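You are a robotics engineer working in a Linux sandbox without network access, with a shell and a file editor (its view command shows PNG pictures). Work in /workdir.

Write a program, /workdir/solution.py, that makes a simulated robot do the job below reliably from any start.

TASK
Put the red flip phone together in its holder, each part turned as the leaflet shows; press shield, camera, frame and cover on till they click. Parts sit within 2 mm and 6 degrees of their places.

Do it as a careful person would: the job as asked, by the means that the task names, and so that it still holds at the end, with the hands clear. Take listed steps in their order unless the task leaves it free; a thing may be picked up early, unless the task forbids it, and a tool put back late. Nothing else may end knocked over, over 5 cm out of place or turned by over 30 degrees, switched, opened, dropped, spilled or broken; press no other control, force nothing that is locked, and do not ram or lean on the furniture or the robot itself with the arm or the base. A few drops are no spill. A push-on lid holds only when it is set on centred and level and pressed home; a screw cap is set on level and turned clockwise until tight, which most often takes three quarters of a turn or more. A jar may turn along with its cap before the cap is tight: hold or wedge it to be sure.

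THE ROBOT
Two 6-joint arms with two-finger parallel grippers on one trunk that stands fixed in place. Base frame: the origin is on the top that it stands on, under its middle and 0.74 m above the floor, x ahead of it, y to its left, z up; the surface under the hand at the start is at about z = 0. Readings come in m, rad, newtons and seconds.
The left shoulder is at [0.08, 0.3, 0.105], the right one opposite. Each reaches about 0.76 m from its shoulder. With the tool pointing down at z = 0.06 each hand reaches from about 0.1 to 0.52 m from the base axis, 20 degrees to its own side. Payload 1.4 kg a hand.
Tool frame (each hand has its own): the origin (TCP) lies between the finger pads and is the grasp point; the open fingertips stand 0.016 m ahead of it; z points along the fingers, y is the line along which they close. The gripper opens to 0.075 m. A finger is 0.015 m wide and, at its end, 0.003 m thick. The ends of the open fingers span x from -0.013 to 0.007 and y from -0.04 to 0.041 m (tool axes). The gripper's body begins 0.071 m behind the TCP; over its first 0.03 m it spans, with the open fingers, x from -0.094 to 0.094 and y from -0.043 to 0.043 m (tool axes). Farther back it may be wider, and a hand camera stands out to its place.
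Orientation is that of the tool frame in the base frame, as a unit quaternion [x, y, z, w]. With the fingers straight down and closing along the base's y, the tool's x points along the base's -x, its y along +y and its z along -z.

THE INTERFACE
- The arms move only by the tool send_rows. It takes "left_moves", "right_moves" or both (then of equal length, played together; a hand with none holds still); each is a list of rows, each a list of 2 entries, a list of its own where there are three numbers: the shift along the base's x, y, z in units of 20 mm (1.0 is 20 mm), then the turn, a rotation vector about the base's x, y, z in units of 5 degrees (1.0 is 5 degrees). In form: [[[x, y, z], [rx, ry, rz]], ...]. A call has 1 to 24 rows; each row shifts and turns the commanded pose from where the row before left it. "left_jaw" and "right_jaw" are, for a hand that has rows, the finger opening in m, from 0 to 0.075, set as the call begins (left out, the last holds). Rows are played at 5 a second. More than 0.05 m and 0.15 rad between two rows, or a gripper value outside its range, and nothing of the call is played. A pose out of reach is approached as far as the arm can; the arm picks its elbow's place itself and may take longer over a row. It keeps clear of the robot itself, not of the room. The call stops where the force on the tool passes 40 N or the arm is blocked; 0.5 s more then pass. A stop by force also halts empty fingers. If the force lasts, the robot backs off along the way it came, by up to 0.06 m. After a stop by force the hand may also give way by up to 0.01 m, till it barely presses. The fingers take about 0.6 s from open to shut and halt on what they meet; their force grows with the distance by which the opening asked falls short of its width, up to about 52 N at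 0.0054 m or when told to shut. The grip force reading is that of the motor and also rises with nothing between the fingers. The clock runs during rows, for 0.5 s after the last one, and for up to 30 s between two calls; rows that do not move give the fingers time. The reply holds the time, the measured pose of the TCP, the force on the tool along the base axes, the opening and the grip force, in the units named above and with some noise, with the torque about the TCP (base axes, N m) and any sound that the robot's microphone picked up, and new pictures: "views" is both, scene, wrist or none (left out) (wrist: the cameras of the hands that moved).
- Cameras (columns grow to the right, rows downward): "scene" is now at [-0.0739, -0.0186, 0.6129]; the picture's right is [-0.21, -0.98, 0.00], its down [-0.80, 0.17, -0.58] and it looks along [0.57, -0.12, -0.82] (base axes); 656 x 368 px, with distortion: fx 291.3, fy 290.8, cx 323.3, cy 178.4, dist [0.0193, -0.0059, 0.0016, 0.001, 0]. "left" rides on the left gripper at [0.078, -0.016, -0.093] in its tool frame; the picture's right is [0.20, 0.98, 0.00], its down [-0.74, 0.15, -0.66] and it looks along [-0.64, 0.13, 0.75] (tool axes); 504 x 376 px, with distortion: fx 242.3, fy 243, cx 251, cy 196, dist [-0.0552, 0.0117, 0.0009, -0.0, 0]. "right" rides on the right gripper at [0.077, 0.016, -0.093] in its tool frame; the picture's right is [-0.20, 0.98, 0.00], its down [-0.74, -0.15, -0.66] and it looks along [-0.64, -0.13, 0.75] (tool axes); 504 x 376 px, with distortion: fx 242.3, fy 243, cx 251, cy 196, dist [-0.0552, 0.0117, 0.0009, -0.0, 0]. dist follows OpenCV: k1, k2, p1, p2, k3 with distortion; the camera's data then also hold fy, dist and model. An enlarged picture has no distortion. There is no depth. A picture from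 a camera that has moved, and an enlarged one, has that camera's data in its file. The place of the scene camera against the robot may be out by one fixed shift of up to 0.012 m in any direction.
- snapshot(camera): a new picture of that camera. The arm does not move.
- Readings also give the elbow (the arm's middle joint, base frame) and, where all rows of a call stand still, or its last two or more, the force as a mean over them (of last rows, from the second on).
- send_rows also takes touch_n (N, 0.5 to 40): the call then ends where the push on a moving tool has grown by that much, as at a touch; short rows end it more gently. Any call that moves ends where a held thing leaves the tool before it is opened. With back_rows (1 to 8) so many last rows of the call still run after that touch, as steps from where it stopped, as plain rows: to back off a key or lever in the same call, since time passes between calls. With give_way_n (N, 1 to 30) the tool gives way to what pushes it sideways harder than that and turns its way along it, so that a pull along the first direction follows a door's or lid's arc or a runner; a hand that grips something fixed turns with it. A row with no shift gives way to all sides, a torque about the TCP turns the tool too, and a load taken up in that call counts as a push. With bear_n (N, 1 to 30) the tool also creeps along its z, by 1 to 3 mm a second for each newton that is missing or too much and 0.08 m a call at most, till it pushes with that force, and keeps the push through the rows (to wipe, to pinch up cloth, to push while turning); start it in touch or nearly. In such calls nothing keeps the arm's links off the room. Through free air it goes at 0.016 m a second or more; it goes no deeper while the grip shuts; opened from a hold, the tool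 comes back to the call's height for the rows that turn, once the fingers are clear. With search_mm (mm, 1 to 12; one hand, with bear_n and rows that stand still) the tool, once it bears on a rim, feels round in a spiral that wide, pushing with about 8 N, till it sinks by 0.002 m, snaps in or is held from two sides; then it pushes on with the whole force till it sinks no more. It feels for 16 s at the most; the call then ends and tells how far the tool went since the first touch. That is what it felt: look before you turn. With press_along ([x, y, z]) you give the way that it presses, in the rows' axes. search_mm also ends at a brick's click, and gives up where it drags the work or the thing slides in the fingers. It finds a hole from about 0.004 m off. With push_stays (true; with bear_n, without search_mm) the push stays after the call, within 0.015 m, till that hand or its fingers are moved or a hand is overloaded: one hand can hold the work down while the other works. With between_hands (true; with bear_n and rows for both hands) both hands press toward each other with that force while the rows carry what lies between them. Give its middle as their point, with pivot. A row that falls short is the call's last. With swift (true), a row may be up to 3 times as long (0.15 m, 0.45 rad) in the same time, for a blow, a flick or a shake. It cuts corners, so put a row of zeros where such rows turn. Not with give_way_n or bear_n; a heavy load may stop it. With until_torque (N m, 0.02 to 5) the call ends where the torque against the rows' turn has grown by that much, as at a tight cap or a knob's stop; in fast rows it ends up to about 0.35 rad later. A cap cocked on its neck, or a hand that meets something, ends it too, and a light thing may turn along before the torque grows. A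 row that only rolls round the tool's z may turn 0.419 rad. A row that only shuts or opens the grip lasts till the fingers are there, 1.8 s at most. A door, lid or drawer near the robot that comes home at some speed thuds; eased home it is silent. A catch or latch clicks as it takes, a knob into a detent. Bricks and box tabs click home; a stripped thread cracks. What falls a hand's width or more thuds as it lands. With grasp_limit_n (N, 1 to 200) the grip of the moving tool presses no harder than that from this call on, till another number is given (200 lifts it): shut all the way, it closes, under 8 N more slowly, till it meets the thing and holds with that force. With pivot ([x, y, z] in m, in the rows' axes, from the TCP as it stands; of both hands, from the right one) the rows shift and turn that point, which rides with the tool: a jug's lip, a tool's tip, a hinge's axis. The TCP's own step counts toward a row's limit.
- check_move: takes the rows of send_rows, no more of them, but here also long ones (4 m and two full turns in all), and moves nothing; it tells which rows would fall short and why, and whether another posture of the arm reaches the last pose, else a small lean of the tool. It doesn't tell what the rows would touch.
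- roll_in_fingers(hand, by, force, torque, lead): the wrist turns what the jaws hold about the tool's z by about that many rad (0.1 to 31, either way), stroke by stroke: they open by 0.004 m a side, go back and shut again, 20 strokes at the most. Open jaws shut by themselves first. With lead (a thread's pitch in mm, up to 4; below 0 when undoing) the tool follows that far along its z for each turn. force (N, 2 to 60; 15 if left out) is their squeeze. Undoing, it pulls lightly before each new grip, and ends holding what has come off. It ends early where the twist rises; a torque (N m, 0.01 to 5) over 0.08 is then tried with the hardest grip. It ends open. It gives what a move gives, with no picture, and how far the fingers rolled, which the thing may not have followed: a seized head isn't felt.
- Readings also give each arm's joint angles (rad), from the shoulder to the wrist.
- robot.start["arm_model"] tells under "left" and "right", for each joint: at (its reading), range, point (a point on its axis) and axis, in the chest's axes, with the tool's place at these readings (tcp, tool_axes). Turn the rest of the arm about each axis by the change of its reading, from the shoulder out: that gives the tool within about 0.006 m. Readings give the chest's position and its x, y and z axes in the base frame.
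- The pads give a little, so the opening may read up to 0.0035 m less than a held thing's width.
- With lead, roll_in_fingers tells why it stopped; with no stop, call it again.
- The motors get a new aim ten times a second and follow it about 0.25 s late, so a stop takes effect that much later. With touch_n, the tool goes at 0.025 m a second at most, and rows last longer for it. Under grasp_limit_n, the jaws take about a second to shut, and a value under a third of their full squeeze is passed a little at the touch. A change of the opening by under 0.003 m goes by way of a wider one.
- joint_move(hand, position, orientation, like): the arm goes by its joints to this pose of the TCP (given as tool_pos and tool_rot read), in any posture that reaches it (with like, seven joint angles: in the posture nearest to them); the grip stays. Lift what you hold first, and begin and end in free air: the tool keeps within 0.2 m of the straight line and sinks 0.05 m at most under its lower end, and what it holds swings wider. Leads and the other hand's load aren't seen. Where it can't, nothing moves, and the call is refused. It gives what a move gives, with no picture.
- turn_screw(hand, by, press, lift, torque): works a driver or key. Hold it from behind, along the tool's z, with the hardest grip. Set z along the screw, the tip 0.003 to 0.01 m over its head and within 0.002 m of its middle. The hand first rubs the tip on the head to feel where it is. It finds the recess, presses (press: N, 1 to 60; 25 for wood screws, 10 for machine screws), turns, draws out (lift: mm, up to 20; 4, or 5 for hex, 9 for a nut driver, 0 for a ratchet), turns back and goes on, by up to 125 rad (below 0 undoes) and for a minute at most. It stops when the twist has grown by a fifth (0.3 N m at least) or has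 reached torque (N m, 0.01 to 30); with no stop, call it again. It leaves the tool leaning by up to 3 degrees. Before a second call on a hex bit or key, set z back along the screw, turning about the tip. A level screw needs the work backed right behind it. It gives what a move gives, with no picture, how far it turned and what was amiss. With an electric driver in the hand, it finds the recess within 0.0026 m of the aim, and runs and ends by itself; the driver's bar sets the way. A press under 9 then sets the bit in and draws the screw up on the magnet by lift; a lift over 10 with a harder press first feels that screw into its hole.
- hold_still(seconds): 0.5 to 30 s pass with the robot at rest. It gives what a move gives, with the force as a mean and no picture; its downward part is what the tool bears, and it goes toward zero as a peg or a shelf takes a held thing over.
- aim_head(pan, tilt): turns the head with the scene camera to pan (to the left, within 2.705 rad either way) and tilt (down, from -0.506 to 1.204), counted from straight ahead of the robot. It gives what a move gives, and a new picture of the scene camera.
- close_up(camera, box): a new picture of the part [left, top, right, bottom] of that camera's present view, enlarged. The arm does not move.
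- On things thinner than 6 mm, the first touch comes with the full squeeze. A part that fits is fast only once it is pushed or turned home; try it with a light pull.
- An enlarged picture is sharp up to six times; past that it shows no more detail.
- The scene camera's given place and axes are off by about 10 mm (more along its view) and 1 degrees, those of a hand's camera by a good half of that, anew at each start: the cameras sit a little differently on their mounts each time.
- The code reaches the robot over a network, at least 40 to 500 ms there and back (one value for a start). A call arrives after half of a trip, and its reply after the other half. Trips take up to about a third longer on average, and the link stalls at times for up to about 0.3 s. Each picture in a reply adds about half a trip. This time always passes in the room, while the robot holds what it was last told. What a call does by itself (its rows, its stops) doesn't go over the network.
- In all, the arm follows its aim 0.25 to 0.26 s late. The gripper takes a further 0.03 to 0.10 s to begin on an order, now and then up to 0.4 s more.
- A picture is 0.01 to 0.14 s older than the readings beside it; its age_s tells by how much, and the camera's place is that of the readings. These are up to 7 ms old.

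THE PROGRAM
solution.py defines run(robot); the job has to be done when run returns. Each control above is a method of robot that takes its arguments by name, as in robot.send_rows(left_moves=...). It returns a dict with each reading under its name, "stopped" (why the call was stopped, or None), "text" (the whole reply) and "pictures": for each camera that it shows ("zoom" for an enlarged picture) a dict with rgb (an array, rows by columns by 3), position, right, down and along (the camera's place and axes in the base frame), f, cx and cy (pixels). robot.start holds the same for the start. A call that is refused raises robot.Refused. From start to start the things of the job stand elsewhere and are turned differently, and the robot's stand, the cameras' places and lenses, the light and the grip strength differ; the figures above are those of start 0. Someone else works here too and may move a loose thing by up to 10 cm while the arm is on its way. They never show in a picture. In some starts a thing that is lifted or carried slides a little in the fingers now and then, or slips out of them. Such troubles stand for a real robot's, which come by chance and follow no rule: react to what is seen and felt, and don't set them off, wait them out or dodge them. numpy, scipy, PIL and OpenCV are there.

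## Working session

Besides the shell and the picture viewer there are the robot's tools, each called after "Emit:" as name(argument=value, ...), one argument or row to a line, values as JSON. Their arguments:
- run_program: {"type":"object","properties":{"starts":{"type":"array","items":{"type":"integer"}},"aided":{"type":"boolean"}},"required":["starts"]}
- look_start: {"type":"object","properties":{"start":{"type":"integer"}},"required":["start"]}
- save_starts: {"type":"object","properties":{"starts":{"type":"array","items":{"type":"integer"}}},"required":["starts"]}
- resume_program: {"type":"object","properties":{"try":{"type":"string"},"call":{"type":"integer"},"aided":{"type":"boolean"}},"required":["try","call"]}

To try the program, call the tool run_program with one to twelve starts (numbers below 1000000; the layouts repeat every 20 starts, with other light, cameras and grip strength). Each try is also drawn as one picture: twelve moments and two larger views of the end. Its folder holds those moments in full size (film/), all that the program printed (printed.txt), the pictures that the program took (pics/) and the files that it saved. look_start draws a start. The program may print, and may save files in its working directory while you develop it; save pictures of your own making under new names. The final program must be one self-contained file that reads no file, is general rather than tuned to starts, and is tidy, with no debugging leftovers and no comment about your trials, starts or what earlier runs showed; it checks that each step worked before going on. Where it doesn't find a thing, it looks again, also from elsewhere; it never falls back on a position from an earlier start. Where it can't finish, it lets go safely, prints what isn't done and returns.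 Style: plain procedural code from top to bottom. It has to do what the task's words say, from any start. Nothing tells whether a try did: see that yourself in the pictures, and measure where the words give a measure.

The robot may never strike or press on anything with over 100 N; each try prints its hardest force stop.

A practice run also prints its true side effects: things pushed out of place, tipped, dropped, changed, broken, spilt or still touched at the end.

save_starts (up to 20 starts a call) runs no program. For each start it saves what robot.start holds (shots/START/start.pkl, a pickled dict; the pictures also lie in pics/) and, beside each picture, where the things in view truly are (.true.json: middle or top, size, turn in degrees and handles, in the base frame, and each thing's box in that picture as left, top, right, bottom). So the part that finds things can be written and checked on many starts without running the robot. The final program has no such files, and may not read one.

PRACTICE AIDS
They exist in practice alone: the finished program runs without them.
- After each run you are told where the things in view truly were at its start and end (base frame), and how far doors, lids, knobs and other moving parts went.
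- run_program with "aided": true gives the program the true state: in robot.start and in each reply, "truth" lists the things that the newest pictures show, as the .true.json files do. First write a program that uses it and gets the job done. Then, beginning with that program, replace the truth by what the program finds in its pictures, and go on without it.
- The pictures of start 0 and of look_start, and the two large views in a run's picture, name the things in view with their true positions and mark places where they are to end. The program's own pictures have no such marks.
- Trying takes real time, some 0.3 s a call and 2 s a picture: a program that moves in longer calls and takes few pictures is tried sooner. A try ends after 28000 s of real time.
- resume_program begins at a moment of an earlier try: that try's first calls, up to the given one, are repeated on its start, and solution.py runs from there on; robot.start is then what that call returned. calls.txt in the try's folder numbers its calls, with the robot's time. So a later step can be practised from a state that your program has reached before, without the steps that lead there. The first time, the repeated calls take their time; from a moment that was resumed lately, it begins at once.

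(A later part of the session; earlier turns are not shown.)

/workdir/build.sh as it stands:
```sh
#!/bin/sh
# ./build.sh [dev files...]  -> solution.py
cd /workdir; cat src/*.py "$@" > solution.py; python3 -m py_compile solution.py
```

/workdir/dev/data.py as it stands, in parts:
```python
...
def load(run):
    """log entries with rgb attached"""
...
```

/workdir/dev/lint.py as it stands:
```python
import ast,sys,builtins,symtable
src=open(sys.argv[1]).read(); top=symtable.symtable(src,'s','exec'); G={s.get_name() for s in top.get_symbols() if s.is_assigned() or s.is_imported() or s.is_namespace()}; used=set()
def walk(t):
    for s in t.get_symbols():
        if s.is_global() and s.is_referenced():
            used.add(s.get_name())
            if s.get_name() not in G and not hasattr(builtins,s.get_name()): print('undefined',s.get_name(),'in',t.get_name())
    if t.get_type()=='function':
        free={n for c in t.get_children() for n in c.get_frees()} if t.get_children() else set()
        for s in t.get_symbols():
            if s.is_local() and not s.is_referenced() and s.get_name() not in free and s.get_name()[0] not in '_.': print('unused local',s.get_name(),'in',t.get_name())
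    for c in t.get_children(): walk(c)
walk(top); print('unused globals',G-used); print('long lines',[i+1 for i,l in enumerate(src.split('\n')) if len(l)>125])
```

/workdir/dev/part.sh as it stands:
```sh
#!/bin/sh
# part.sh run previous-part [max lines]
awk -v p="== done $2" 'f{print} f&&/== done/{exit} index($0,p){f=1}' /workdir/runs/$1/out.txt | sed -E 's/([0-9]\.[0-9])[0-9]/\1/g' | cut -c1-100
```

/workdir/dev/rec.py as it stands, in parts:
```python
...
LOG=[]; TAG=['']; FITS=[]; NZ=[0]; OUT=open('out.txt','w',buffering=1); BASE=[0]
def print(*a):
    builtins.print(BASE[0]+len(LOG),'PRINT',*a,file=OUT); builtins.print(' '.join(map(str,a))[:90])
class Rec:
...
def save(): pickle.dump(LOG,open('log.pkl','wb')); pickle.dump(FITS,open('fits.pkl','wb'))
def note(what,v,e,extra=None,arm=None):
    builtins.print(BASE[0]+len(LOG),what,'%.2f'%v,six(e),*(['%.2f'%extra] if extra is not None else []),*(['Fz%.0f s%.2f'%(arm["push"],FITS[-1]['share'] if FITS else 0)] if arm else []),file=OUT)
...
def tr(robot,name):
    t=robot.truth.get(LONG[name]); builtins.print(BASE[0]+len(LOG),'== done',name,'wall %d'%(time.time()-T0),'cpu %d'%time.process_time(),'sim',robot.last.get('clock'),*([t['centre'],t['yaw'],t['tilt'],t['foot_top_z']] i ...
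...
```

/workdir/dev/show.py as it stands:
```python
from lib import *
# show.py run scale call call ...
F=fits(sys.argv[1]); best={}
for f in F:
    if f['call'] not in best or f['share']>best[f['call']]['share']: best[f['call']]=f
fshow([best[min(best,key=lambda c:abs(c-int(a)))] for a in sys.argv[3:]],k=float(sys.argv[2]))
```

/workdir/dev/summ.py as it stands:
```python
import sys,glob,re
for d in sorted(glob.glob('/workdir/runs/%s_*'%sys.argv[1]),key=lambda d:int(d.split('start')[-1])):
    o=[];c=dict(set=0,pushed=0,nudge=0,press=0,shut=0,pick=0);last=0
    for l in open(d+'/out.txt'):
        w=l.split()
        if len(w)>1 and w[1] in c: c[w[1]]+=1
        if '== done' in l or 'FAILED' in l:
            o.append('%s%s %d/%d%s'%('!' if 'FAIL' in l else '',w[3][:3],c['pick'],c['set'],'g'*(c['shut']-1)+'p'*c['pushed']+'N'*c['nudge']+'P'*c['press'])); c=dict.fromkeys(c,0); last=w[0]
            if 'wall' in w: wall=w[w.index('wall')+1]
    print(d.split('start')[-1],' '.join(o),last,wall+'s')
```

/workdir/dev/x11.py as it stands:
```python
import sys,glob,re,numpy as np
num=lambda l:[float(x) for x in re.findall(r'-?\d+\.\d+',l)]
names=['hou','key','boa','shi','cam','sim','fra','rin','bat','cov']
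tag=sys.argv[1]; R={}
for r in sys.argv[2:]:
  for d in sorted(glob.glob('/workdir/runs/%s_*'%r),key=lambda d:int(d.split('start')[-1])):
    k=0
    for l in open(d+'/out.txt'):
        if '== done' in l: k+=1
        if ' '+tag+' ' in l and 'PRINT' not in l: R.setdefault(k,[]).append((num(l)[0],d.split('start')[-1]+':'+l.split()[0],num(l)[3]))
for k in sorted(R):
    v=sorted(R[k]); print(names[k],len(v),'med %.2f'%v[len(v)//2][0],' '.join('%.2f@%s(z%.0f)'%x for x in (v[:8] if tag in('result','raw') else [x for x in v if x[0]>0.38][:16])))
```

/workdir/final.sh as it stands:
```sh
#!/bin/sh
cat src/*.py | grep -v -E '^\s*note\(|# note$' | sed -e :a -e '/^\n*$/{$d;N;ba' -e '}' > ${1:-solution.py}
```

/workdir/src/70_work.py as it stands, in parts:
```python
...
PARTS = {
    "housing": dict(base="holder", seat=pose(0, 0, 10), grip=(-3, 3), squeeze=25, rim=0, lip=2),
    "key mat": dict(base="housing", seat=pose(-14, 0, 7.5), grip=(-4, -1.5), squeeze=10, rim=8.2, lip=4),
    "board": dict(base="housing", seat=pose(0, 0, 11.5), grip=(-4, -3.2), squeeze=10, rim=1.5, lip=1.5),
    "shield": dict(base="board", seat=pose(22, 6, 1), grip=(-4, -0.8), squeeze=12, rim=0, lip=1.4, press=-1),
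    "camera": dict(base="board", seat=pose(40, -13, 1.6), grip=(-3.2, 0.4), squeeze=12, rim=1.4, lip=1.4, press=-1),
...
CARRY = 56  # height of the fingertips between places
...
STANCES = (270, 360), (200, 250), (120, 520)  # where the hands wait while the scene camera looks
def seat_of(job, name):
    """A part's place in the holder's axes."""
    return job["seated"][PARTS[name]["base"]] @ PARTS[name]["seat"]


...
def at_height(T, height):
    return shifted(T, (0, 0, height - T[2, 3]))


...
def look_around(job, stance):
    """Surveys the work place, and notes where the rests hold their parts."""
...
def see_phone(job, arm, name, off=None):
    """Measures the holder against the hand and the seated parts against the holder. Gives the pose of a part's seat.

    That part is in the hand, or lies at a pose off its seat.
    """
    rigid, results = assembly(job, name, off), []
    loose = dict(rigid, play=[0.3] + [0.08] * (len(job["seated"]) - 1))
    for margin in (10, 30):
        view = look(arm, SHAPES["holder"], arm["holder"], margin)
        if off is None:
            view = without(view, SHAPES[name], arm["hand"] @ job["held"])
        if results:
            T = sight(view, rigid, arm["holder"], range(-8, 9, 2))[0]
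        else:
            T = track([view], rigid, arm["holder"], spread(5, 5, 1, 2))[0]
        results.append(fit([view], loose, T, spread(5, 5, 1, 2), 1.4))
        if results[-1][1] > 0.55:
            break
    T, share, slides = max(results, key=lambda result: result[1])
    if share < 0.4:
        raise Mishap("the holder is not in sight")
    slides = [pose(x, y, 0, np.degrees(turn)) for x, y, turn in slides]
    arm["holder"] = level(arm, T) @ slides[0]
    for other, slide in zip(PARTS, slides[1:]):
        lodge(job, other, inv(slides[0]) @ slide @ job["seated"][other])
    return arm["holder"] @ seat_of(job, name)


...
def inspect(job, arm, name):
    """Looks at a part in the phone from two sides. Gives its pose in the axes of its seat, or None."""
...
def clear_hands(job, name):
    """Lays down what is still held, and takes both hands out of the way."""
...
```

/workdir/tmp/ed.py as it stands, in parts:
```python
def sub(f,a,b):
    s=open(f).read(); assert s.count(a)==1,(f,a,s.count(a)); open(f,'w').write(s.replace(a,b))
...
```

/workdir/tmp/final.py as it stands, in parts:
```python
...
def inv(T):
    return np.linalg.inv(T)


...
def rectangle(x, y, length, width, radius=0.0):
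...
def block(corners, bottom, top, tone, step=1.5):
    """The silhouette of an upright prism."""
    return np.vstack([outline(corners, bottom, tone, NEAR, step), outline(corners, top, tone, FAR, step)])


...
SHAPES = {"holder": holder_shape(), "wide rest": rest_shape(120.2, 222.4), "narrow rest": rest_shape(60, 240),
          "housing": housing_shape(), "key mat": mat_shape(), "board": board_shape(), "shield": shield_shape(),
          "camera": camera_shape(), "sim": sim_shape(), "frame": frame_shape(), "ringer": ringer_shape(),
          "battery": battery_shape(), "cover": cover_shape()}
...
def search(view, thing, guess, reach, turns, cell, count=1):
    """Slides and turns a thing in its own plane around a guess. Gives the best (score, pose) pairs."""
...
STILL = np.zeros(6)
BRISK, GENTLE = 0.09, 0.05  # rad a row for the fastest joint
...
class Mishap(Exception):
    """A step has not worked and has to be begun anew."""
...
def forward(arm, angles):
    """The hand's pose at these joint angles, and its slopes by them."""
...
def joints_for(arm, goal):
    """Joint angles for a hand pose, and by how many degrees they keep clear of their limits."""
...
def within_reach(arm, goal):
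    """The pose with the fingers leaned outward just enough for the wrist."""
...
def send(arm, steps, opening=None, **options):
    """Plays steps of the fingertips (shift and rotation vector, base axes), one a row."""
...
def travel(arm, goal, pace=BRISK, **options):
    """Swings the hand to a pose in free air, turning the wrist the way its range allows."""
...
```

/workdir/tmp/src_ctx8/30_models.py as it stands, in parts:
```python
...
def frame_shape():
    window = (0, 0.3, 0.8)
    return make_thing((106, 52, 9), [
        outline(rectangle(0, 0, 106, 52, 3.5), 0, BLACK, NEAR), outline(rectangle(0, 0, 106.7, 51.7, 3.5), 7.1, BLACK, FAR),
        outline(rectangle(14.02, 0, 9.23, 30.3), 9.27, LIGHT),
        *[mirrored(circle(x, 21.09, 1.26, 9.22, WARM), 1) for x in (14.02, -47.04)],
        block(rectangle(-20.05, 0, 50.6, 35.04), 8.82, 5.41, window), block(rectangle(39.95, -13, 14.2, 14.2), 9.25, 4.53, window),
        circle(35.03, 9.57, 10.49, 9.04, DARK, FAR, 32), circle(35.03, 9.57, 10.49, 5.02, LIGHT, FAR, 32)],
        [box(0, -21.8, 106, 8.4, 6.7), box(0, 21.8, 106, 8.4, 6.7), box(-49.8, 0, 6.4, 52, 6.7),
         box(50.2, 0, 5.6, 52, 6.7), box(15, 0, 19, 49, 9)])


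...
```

```bash
cd /workdir/dev && cat > x17.py <<'EOF'
import sys,glob,re,pickle,numpy as np
for d in sorted(glob.glob('/workdir/runs/0[234]*')):
    try: L=pickle.load(open(d+'/log.pkl','rb'))
    except Exception: continue
    for i,r in enumerate(L):
        if r.get('stopped') and 'left the tool' in r['stopped']:
            side='left' if 'left_moves' in r['args'] else 'right'
            j=i
            while j>0 and 'grasp_limit_n' not in L[j]['args']: j-=1
            if j==i or j==0: continue
            p=np.array(r[side+'_tool_pos'])*1000; q=np.array(L[j][side+'_tool_pos'])*1000
            print(d[-12:],r['tag'][:3],i,'calls',i-j,'dt %.1f'%(r['clock']-L[j]['clock']),'dist %.0f'%np.linalg.norm((p-q)[:2]),p.round(),'row',re.search(r'row (\d+)',r['stopped']+r['text'])[1],'of',len(r['args'][side+'_moves']),'open %.1f'%(1000*r[side+'_grip_width']))
EOF
python3 x17.py
```

```text
s/020_start9 hou 35 calls 1 dt 3.2 dist 1 [223. -67.  73.] row 8 of 8 open 25.3
s/020_start9 cov 558 calls 3 dt 5.3 dist 205 [386. 108.  75.] row 11 of 14 open 40.3
s/021_start9 sim 140 calls 3 dt 2.0 dist 2 [ 438. -238.   34.] row 3 of 5 open 0.0
/023_start21 key 94 calls 9 dt 11.9 dist 150 [354.  30.  46.] row 10 of 11 open 38.9
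/023_start21 cov 673 calls 1 dt 1.8 dist 2 [251. 325.  50.] row 6 of 7 open 51.6
/023_start39 boa 140 calls 1 dt 2.4 dist 2 [250. 167.  66.] row 8 of 8 open 42.8
/023_start39 sim 411 calls 12 dt 18.6 dist 222 [293. -71.  52.] row 4 of 11 open 10.4
/024_start38 hou 44 calls 3 dt 7.4 dist 74 [238.  22.  74.] row 21 of 24 open 46.8
/024_start38 boa 141 calls 3 dt 4.9 dist 102 [339. 188.  75.] row 9 of 14 open 40.8
/024_start42 boa 130 calls 3 dt 4.5 dist 86 [288.  71.  74.] row 9 of 20 open 41.3
/024_start42 boa 148 calls 1 dt 2.5 dist 1 [273. 113.  70.] row 8 of 8 open 40.7
/024_start42 bat 544 calls 3 dt 7.5 dist 328 [246. -67.  75.] row 22 of 22 open 28.7
/024_start43 boa 127 calls 9 dt 12.9 dist 232 [369. -18.  41.] row 11 of 11 open 40.9
/024_start50 sim 358 calls 1 dt 1.3 dist 0 [ 365. -156.   32.] row 4 of 8 open 9.7
/033_start48  306 calls 2 dt 1.4 dist 1 [ 420. -109.   35.] row 3 of 11 open 9.2
/034_start65 bat 505 calls 3 dt 5.1 dist 161 [ 390. -170.   74.] row 11 of 19 open 34.0
/034_start66 key 80 calls 4 dt 4.4 dist 1 [352. 200.  72.] row 1 of 2 open 38.6
/034_start68 bat 603 calls 52 dt 76.1 dist 318 [345.  91.  60.] row 8 of 11 open 34.5
037_start103 cam 232 calls 4 dt 4.5 dist 1 [ 470. -163.   76.] row 1 of 2 open 6.4
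037_start103 bat 497 calls 3 dt 5.1 dist 105 [ 457. -219.   73.] row 7 of 18 open 33.4
037_start104 key 105 calls 6 dt 7.2 dist 178 [352.  29.  64.] row 5 of 11 open 42.0
/037_start91 key 97 calls 3 dt 4.7 dist 80 [350.  90.  74.] row 10 of 15 open 42.2
/037_start91 bat 701 calls 3 dt 5.7 dist 239 [417. -54.  73.] row 15 of 20 open 33.6
/037_start95 rin 457 calls 1 dt 1.4 dist 1 [ 465. -148.   36.] row 4 of 7 open 19.8
/037_start96 cov 690 calls 3 dt 7.4 dist 290 [320.  87.  70.] row 21 of 21 open 52.1
042_start100 bat 484 calls 2 dt 3.3 dist 2 [ 381. -302.   73.] row 2 of 2 open 28.9
042_start101 cov 573 calls 4 dt 8.1 dist 322 [369.  26.  73.] row 1 of 2 open 49.0
042_start107 boa 150 calls 3 dt 6.0 dist 189 [374.  91.  75.] row 15 of 17 open 45.9
042_start108 boa 162 calls 3 dt 8.1 dist 217 [370.  75.  75.] row 20 of 20 open 40.7
042_start109 cov 492 calls 3 dt 6.2 dist 142 [374. 174.  75.] row 12 of 23 open 46.9
042_start123 boa 138 calls 3 dt 7.2 dist 226 [376. -14.  74.] row 17 of 17 open 40.8
042_start123 sim 344 calls 3 dt 4.6 dist 42 [ 454. -171.   72.] row 4 of 14 open 10.0
```

```bash
cd /workdir/dev && python3 summ.py 042; sh part.sh 042_start115 frame | grep -v raw | cut -c1-90 | head -70
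```

```text
100 hou 4/4 key 6/5 boa 5/7 shi 5/7P cam 5/7P sim 5/5NN fra 5/3P rin 4/10 bat 8/6g cov 4/9P 591 1486s
101 hou 4/4 key 4/6 boa 4/8 shi 5/6P cam 6/7P sim 4/6N fra 11/4gP rin 6/8 bat 5/12 cov 4/0NP 617 1495s
102 hou 8/3g key 6/5 boa 4/4 shi 4/5P cam 4/4P sim 6/4 fra 9/3gP rin 5/5 bat 4/9 cov 4/9P 543 1361s
105 hou 4/3 key 5/5 boa 7/4 shi 5/6P cam 13/11g sim 6/7 fra 10/4gP rin 5/7 bat 7/9 cov 7/11P 616 1609s
106 hou 5/4 key 6/8 boa 6/10 shi 7/4 cam 4/9P sim 5/6N fra 6/3P rin 5/10N bat 6/12 cov 5/26P 659 1700s
107 hou 5/4 key 5/6 138 365s
108 hou 4/4 key 4/8 boa 4/0N shi 6/12NNP cam 5/9P sim 6/8 fra 8/5gP rin 5/12NN bat 4/9 cov 5/3P 706 1805s
109 hou 4/3 key 4/9 boa 4/7 shi 4/5P cam 7/7P sim 5/5 fra 4/4P rin 4/11 bat 4/9 cov 10/5gpP 557 1510s
114 hou 5/4 key 5/10 boa 4/11N shi 11/5P cam 6/5P sim 6/4 fra 10/5gP rin 8/8 bat 5/11 cov 5/11NPP 687 1829s
115 hou 9/3g key 5/5 boa 4/10 shi 8/3P cam 4/23PP sim 13/11g fra 4/4P rin 5/27 bat 4/15 cov 6/26P 836 2297s
118 hou 5/4 key 4/10 boa 4/6 shi 6/5P cam 5/8P sim 6/7 fra 4/4pP rin 7/22N bat 7/9 cov 5/8P 641 1721s
123 hou 4/3 key 4/6 boa 10/13g shi 5/7N cam 5/8P 331 935s
545 on rest 1.0 [-0.0 0.0 0.0 | 0.0 -0.0 0.0] 0.8
545 on rest 1.0 [-0.0 0.1 0.0 | 0.0 -0.0 -0.0] 0.8
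545 grasp right 0.0 [-2.5 0.0 -0.8 | 0.0 -24.0 0.0]
546 pick 10.2 [11.1 -7.9 -31.3 | -2.0 -2.5 1.1] Fz1 s1.0
548 pick 10.2 [-1.9 0.1 -1.6 | -1.0 -0.5 1.1] Fz2 s0.9
548 pick 0.1 [-1.9 0.1 -11.7 | -1.0 -0.5 1.1] Fz2 s0.9
550 pick 0.1 [-0.5 -0.0 -0.4 | -0.7 -0.2 0.4] Fz2 s0.9
552 pick 0.1 [0.0 0.0 0.2 | -0.2 -0.0 0.4] Fz2 s0.9
553 shut 19.2 [-0.4 -0.0 -0.0 | 0.1 -24.1 -0.3] 0.1 Fz1 s0.9
558 set 6.1 [-1.0 2.7 30.5 | 2.1 -2.9 0.7] 2.7 Fz-2 s0.7
561 set 6.0 [-2.0 -3.1 7.7 | 0.0 -1.9 0.5] 3.1 Fz2 s0.7
562    ! send_rows ['right hand out of reach, approached as far as the arm can: row 2 (row
562 PRINT ringer: the arm fell short
566 set 6.0 [-4.3 -0.2 20.3 | 1.8 -1.6 0.4] 4.3 Fz2 s0.7
569 set 6.1 [-0.6 0.4 13.1 | 2.5 -0.9 -0.7] 0.6 Fz2 s0.7
572 set 6.0 [-1.0 0.5 11.9 | 1.3 -2.0 0.9] 1.0 Fz1 s0.7
575 set 6.1 [-0.8 -1.9 5.1 | 1.0 -2.0 0.5] 1.9 Fz3 s0.7
578 set 6.0 [-0.5 -1.2 6.8 | 0.8 -1.1 0.4] 1.2 Fz4 s0.7
581 set 6.1 [-0.9 -1.8 5.0 | 0.9 -1.0 0.1] 1.8 Fz3 s0.7
584 set 6.0 [-0.7 -1.9 4.7 | 0.4 -1.0 0.2] 1.9 Fz4 s0.7
587 set 6.0 [-0.8 -2.5 4.6 | 0.3 -1.7 0.7] 2.5 Fz5 s0.7
590 set 6.0 [-1.1 -1.9 4.7 | 0.3 -1.0 0.3] 1.9 Fz4 s0.7
593 set 6.0 [-0.9 -2.2 4.4 | -0.4 -2.1 1.6] 2.2 Fz6 s0.7
596 set 6.0 [-1.0 -0.3 6.6 | -0.0 -2.8 1.8] 1.0 Fz8 s0.7
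599 set 6.0 [-0.7 -2.0 4.7 | 0.4 -1.3 0.3] 2.0 Fz5 s0.7
602 set 6.0 [-2.6 -2.9 4.3 | -0.2 -1.3 0.8] 2.9 Fz7 s0.7
605 set 6.0 [1.0 1.6 6.3 | 1.2 -2.0 0.6] 1.6 Fz10 s0.7
606    ! send_rows ['right hand out of reach, approached as far as the arm can: row 2 (row
606 PRINT ringer: the arm fell short
611 set 6.0 [2.7 4.2 27.9 | 3.7 -2.5 -0.2] 4.2 Fz-3 s0.7
614 set 6.0 [-0.4 1.4 9.2 | 1.6 -1.7 -0.1] 1.4 Fz1 s0.7
617 set 6.0 [-0.7 0.4 6.6 | 1.8 -2.0 0.1] 0.7 Fz2 s0.7
620 set 6.0 [-0.3 -0.5 6.8 | 1.2 -1.7 0.2] 0.5 Fz3 s0.7
623 set 6.0 [0.4 1.1 6.7 | 1.9 -1.6 0.3] 1.1 Fz0 s0.7
626 set 6.0 [0.4 0.6 6.6 | 1.6 -1.7 -0.0] 0.6 Fz3 s0.7
629 set 6.0 [-1.3 -1.8 5.0 | 1.0 -0.7 -0.1] 1.8 Fz2 s0.7
632 set 6.0 [-0.4 -0.5 6.6 | 1.5 -1.5 0.0] 0.5 Fz5 s0.7
635 set 6.0 [-0.5 -1.8 5.0 | 1.0 -1.0 0.0] 1.8 Fz3 s0.7
638 set 6.0 [-0.1 0.8 6.5 | 1.7 -1.4 0.2] 0.8 Fz5 s0.6
641 set 6.0 [0.1 -0.4 6.5 | 1.7 -1.7 0.0] 0.4 Fz6 s0.7
649 result 0.5 [0.6 -0.3 0.1 | -0.4 -0.9 -0.0] 0.6
649 == done ringer wall 1722 cpu 125 sim 955.9
```

```bash
cd /workdir/dev && python3 x11.py result 034 037 042 | cut -c1-330; python3 x11.py closer 024 034 037 038 039 040 041 042 | cut -c1-250
```

```text
hou 36 med 0.84 0.77@66:67(z-0) 0.78@100:91(z-0) 0.78@65:64(z-0) 0.79@114:98(z-0) 0.79@71:67(z0) 0.80@106:88(z-0) 0.81@109:86(z0) 0.81@95:106(z-0)
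key 56 med 1.00 0.28@66:90(z-0) 0.34@91:108(z-2) 0.55@93:133(z3) 0.64@93:172(z2) 0.65@91:161(z0) 0.93@101:132(z0) 0.97@66:138(z0) 0.99@123:127(z0)
boa 41 med 0.80 0.34@107:238(z3) 0.35@123:147(z0) 0.67@114:199(z0) 0.72@101:175(z-0) 0.73@72:186(z0) 0.74@100:170(z0) 0.75@103:186(z0) 0.75@93:338(z0)
shi 56 med 0.98 0.52@109:222(z0) 0.54@123:258(z-2) 0.65@60:176(z1) 0.88@108:255(z2) 0.89@108:270(z1) 0.91@108:285(z2) 0.93@101:217(z1) 0.93@105:191(z1)
cam 73 med 0.91 0.45@103:242(z-1) 0.49@103:297(z-0) 0.49@103:319(z-0) 0.58@61:303(z1) 0.59@68:245(z1) 0.78@115:377(z1) 0.79@114:321(z1) 0.80@101:281(z1)
sim 70 med 0.97 0.53@115:452(z0) 0.76@91:442(z1) 0.78@91:427(z1) 0.85@71:287(z0) 0.86@78:296(z0) 0.90@104:393(z1) 0.91@104:419(z0) 0.91@93:580(z0)
fra 66 med 0.69 0.45@94:400(z2) 0.56@100:401(z0) 0.56@71:380(z0) 0.57@114:443(z0) 0.60@109:382(z0) 0.60@65:451(z-0) 0.60@90:451(z0) 0.61@61:468(z0)
rin 50 med 0.86 0.21@95:469(z2) 0.28@91:642(z-1) 0.44@71:432(z-0) 0.48@108:588(z0) 0.53@115:649(z0) 0.54@106:458(z1) 0.54@65:491(z1) 0.54@93:695(z-1)
bat 33 med 0.72 0.26@103:508(z-1) 0.30@65:516(z-3) 0.61@68:613(z2) 0.66@79:587(z-0) 0.67@114:576(z-0) 0.67@115:714(z-0) 0.67@68:626(z-0) 0.68@66:511(z-0)
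cov 64 med 0.94 0.62@109:536(z-5) 0.62@96:702(z1) 0.71@114:667(z-0) 0.87@101:582(z2) 0.87@108:706(z-0) 0.87@99:515(z0) 0.89@114:652(z4) 0.89@65:646(z-0)
hou 56 med 0.80 0.73@95:69(z10) 0.74@100:62(z2) 0.74@75:64(z2) 0.75@106:56(z5) 0.75@56:66(z-0) 0.76@107:68(z6) 0.76@109:61(z4) 0.76@115:89(z2) 0.76@34:34(z4) 0.76@48:33(z4) 0.76@65:37(z4) 0.76@66:38(z6) 0.76@96:92(z-1) 0.77@78:38(z2) 0.77@90:66(z-0) 
key 4 med 1.00 1.00@104:174(z24) 1.00@91:122(z6) 1.00@93:189(z23) 1.00@93:264(z22)
boa 25 med 0.87 0.45@38:260(z13) 0.79@42:154(z12) 0.83@38:147(z7) 0.85@107:174(z7) 0.85@107:209(z8) 0.85@123:152(z29) 0.86@107:242(z8) 0.87@107:156(z7) 0.87@107:218(z8) 0.87@107:260(z7) 0.87@107:280(z8) 0.87@107:292(z8) 0.87@38:187(z8) 0.87@38:233(z8
cam 5 med 0.91 0.69@103:246(z37) 0.84@67:264(z26) 0.91@95:260(z25) 0.97@105:251(z30) 1.00@68:249(z26)
sim 34 med 0.54 0.40@48:595(z14) 0.40@48:817(z-8) 0.49@64:521(z3) 0.50@48:849(z-55) 0.50@64:296(z3) 0.51@64:617(z4) 0.52@64:328(z4) 0.53@64:360(z4) 0.53@64:392(z4) 0.53@64:424(z4) 0.53@64:456(z4) 0.53@64:489(z4) 0.53@64:553(z4) 0.54@64:585(z4) 0.88@1
fra 58 med 0.87 0.61@79:440(z1) 0.65@99:356(z-2) 0.66@100:373(z7) 0.71@60:288(z7) 0.73@71:323(z2) 0.78@66:368(z6) 0.80@106:356(z6) 0.80@42:395(z1) 0.81@90:399(z0) 0.82@50:435(z0) 0.83@104:432(z4) 0.83@65:401(z0) 0.83@93:591(z3) 0.83@94:369(z1) 0.83@9
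rin 5 med 0.86 0.86@71:436(z28) 0.86@91:646(z31) 0.87@96:518(z29) 0.87@96:606(z30)
bat 18 med 0.89 0.40@103:511(z-7) 0.41@65:519(z14) 0.50@103:578(z-32) 0.54@103:589(z-16) 0.54@103:602(z-16) 0.54@103:615(z-9) 0.61@103:570(z-39) 0.66@103:631(z16) 0.89@103:684(z15) 0.94@103:640(z6) 0.97@100:490(z12) 0.98@103:522(z4) 1.00@65:530(z8) 1
cov 2 med 1.00 0.97@96:705(z31) 1.00@109:498(z8)
```

```bash
cd /workdir/dev && python3 show.py 042_start115 0.7 452 && sed -n '/^43[0-9] /,/== done/p' ../runs/042_start115/out.txt | grep -v -E 'raw|pick' | cut -c1-100 | head -20; cat lib.py | head -60
```

```text
432 set 8.33 [-0.27 0.59 8.66 | 0.05 -0.21 -0.14] 0.62 Fz2 s0.82
435 set 8.33 [-0.19 -1.26 7.54 | -0.24 0.05 0.12] 1.29 Fz7 s0.82
438 set 8.33 [0.49 1.06 8.21 | 0.14 -0.26 -0.12] 1.09 Fz2 s0.82
441 set 8.33 [0.25 0.92 7.73 | 0.25 -0.06 0.07] 0.94 Fz1 s0.81
444 set 8.33 [0.46 0.17 8.19 | 0.16 0.08 -0.11] 0.47 Fz3 s0.85
452 result 0.53 [0.71 -0.31 0.07 | -0.00 0.55 0.04] 0.72
456 alone 0.91 [346.30 74.65 22.71 | 0.24 0.04 -2.70]
457 closer 0.91 [346.01 74.60 22.86 | 0.15 -0.58 -2.87]
457 grasp left 0.00 [-4.00 0.00 -3.00 | 0.00 -4.00 0.00]
465 bias 2.40 [-0.82 -0.08 0.99 | 0.00 0.00 0.00] Fz8 s0.91
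474 shut 18.40 [-3.14 -0.45 -0.45 | -0.49 -4.04 -0.05] -0.30 Fz12 s0.91
474 PRINT sim: the fingers have not shut on the sim
483 result 0.96 [0.63 -0.03 -0.33 | 0.52 0.71 -0.14] 0.65
483 == done sim wall 1352 cpu 93 sim 720.0
import sys,glob; sys.path.insert(0,'/workdir/dev')
from data import *
for f in sorted(glob.glob('/workdir/src/*.py')): exec(open(f).read())
np.set_printoptions(precision=2,suppress=True,linewidth=200)
def rectify(vs,T,z,L,W,s=8,grid=10):
    """image with x to the right, y up"""
    xs=np.arange(-L/2,L/2,1/s); ys=np.arange(W/2,-W/2,-1/s)
    X=np.stack(np.broadcast_arrays(xs[None],ys[:,None],z),-1); out=np.zeros(X.shape,np.uint8)
    for v in vs:
        uv=pixels(v,apply(inv(v['camera'])@T,X)); h,w=v['hidden'].shape
        ok=(uv>0).all(2)&(uv[...,0]<w-1)&(uv[...,1]<h-1)
        out[ok]=sample(v['image'],uv)[ok]
    if grid:
        for x in np.arange(-200,200,grid):
            if abs(x)<L/2: cv2.putText(out,str(x),(int((x+L/2)*s)-6,10),0,0.35,(255,255,0))
            if abs(x)<W/2: cv2.putText(out,str(x),(0,int((W/2-x)*s)+3),0,0.35,(255,255,0))
            for y in np.arange(-200,200,grid): cv2.drawMarker(out,(int(round((x+L/2)*s)),int(round((W/2-y)*s))),(0,255,0),cv2.MARKER_CROSS,5)
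    return out
def overlay(v,thing,T,im=None,k=1,reach=0.4):
    if im is None:
        im=v['image'].copy(); im[v['hidden']>0]=im[v['hidden']>0]*0.8+[40,0,40]
        im=cv2.resize(im.clip(0,255).astype(np.uint8),None,fx=k,fy=k,interpolation=cv2.INTER_CUBIC)
    e=visible(v,thing,T)
    if len(e):
        f,n,ok,sc=match_edges(v,e,T,reach); err,_=edge_errors(v,e,T,f,n)
        uv=pixels(v,apply(inv(v['camera'])@T,e[:,:3]))
        for p,o,r,s in zip(uv,ok,err,sc):
            cv2.circle(im,tuple(np.round(((p+0.5)*k-0.5)*16).astype(int).tolist()),14,(0,255,0) if o and abs(r)<max(1,0.2*s) else (255,0,255),-1,cv2.LINE_AA,4)
    return im
TRUE0={'housing':pose(221.3,80,0,-95),'mat':pose(397,161,13,-9),'board':pose(410,240,13,-9),'sim':pose(376,-192,13,1),'ringer':pose(377,-242,13,1),'battery':pose(378,-301,13,1),'shield':pose(374,-99,13,1),'camera':pose(375,-147,13,1),'frame':pose(123,-116,0,224),'cover':pose(423,323,13,-9),'holder':pose(370,30,0,0),'wide':pose(410,240,0,-9),'narrow':pose(376,-203,0,1)}
LONG={'housing':'flip phone housing','mat':'key mat','board':'circuit board','sim':'sim card','ringer':'ringer','battery':'flat battery','shield':'shield can','camera':'camera module','frame':'middle frame','cover':'battery cover','holder':'holder','wide':'wide parts rest','narrow':'narrow parts rest'}
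def model_views():
    V=views(load(6)); V={k:v for k,v in V.items() if not k.startswith(('flip','holder/left'))}
    V.update({k:v for k,v in views(load(7)).items() if not k.startswith(('step','fing','own','flip phone housing/right'))})
    return {k:[as_view(p) for p in v if 'dist' not in p] for k,v in V.items()}

def load_survey(run):
    v=pickle.load(open(run+'/survey.pkl','rb')); v['image']=cv2.imread(run+'/survey.png')[:,:,::-1].astype(np.float32); v['hidden']=np.zeros(v['image'].shape[:2],np.uint8); return v
def six(T):
    t=to_twist(T) if np.ndim(T)==2 else T
    return '[%.2f %.2f %.2f | %.2f %.2f %.2f]'%(*t[:3],*np.degrees(t[3:]))
def rundir(run): return run if '/' in str(run) else sorted(glob.glob('/workdir/runs/%s*'%(('%03d_'%int(run)) if str(run).isdigit() else run)))[0]
def fits(run):
    run=rundir(run); F=pickle.load(open(run+'/fits.pkl','rb'))
    fs=sorted(glob.glob(run+'/pics/*zoom.png'),key=lambda f:int(os.path.basename(f).split('_')[0]))
    for f in F:
        for v in f['views']: v['file']=fs[v['n']]
    return F
def fviews(f):
    out=[]
    for v in f['views']:
        j=json.load(open(v['file'][:-3]+'json')); j['rgb']=cv2.imread(v['file'])[:,:,::-1]
        out.append(dict(as_view(j),camera=v['camera'],hidden=cv2.imdecode(v['hidden'],0)))
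    return out
def fshow(fl,k=1,W=1600,path='/workdir/tmp/a.png'):
    ims=[]
    for f in fl:
        for v in fviews(f):
            im=overlay(v,f['thing'],f['T'],k=k); cv2.putText(im,'%d %s %.2f'%(f['call'],f['tag'],f['share']),(3,12),0,0.45,(255,255,0)); ims.append(im)
    sheet(ims,path,W)
```

View /workdir/tmp/a.png

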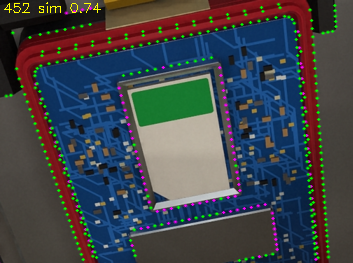

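```bash
cd /workdir && cp -r src tmp/src_ctx9 && cat > tmp/e86.py <<'EOF'
from ed import *
sub('70_work','''        if off is None:
            break
        job["places"][name] = arm["holder"]''','''        if off is None:
            off = inspect(job, arm, name)
        if off is None:
            break
        job["places"][name] = arm["holder"]''')
EOF
cat tmp/ed.py; cd tmp && python3 e86.py; cd ..
cat > dev/e11.py <<'EOF'
STATES=None; LAST=None
_run,_fit_part,_set_in,_fetch=run,fit_part,set_in,fetch
DROPPED=set(); RNG=[None]; NF=[0]
class GiveUp(Exception): pass
def set_in(job,arm,name):
    if name not in DROPPED:
        DROPPED.add(name)
        if RNG[0].random()<(0.35 if name in('housing','frame') else 0.9):
            u=RNG[0].random(); frac=0 if u<0.2 else min((u-0.2)/0.7,1)
            goal=within_reach(arm,at_height(arm["holder"] @ seat_of(job, name) @ inv(job["held"]), CARRY))
            if frac:
                a,b=joints_for(arm,arm['hand'])[0],joints_for(arm,goal)[0]
                travel(arm,at_height(forward(arm,a+frac*(b-a))[0],CARRY),pace=GENTLE)
            note('DROP',frac,arm['hand']@job['held'])
            send(arm,[STILL]*3,job['width']+3.2)
            send(arm,[STILL]*2,job['width']-5)
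            raise Mishap('dropped')
    _set_in(job,arm,name)
def fetch(job,name):
    try: _fetch(job,name)
    except Mishap as e:
        NF[0]+='not to be found' in str(e)
        if NF[0]>=2 or job['misses']>=8: raise GiveUp(str(e))
        raise
def fit_part(job,name):
    if PARTS[name]['base'] not in job['seated'] or PARTS[name]['base'] in job.setdefault('fake',[]): return
    TAG[0]=name; NF[0]=0
    try: _fit_part(job,name)
    except (Mishap,GiveUp) as e:
        print('GAVEUP',name,e); clear_hands(job,name); look_around(job,STANCES[0])
        job['fake'].append(name); job['seated'][name]=seat_of(job,name)
        SHAPES[name]=dict(SHAPES[name],edges=np.zeros((0,11)),boxes=np.zeros((0,6)),size=(0,0,0))
        if name=='board':
            for n in ('shield','camera','sim'):
                job['seated'][n]=seat_of(job,n); SHAPES[n]=SHAPES[name]
    tr(job['robot'],name); save()
def print(*a):
    builtins.print(BASE[0]+len(LOG),'PRINT',*a,file=OUT)
    if a[0] in('GAVEUP','FAILED by exception in'): builtins.print(' '.join(map(str,a))[:60])
def run(robot):
    RNG[0]=np.random.default_rng(int(robot.start['pictures']['scene']['rgb'].sum()))
    try: _run(Rec(robot))
    except Exception: print('FAILED by exception in',TAG[0]); traceback.print_exc(file=OUT)
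    save()
EOF
./build.sh dev/rec.py dev/e11.py && ./final.sh tmp/final2.py && python3 dev/lint.py tmp/final2.py
```

```text
def sub(f,a,b):
    s=open(f).read(); assert s.count(a)==1,(f,a,s.count(a)); open(f,'w').write(s.replace(a,b))
def func(f,name,new):
    """replace a top-level function"""
    import re
    s=open(f).read(); m=re.search(r'^def %s\(.*?(?=^\n\n\S|\Z)'%name,s,re.S|re.M); assert m,name
    open(f,'w').write(s[:m.start()]+new.strip('\n')+'\n'+s[m.end():] if new.strip() else s[:m.start()]+s[m.end()+2:])
unused local z in line
unused local tone in line
unused local side in line
unused local dx in line
unused local dy in line
unused local z in outline
unused local tone in outline
unused local side in outline
unused local step in outline
unused local x in circle
unused local y in circle
unused local radius in circle
unused local z in circle
unused local tone in circle
unused local side in circle
unused local length in make_thing
unused local width in make_thing
unused local height in make_thing
unused local layer in fit
unused local side in look
unused local left in survey
unused local top in survey
unused local height in spot
unused local turns in spot
unused local guess in sight
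unused local turns in sight
unused local deviation in track
unused local job in waiting
unused local T in look_around
unused globals {'run'}
long lines [235]
Traceback (most recent call last):
  File "/workdir/tmp/e86.py", line 2, in <module>
    sub('70_work','''        if off is None:
    ~~~^^^^^^^^^^^^^^^^^^^^^^^^^^^^^^^^^^^^^
                break
                ^^^^^
    ...<3 lines>...
                break
                ^^^^^
            job["places"][name] = arm["holder"]''')
            ^^^^^^^^^^^^^^^^^^^^^^^^^^^^^^^^^^^^^^^
  File "/workdir/tmp/ed.py", line 2, in sub
    s=open(f).read(); assert s.count(a)==1,(f,a,s.count(a)); open(f,'w').write(s.replace(a,b))
      ~~~~^^^
FileNotFoundError: [Errno 2] No such file or directory: '70_work'
```

```bash
cd /workdir/tmp && sed -i "s#'70_work'#'../src/70_work.py'#" e86.py && python3 e86.py; cd ..; sed -i 's/size=(0,0,0))/size=(1,1,1))/' dev/e11.py
python3 - <<'EOF'
import sys; sys.path.insert(0,'/workdir/tmp')
from ed import *
sub('/workdir/src/30_models.py','''8.82, 5.41, window), block(rectangle(39.95''','''8.82, 5.41, window),
        block(rectangle(39.95''')
EOF
./build.sh dev/rec.py dev/e11.py
```

```text
(no output)
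```

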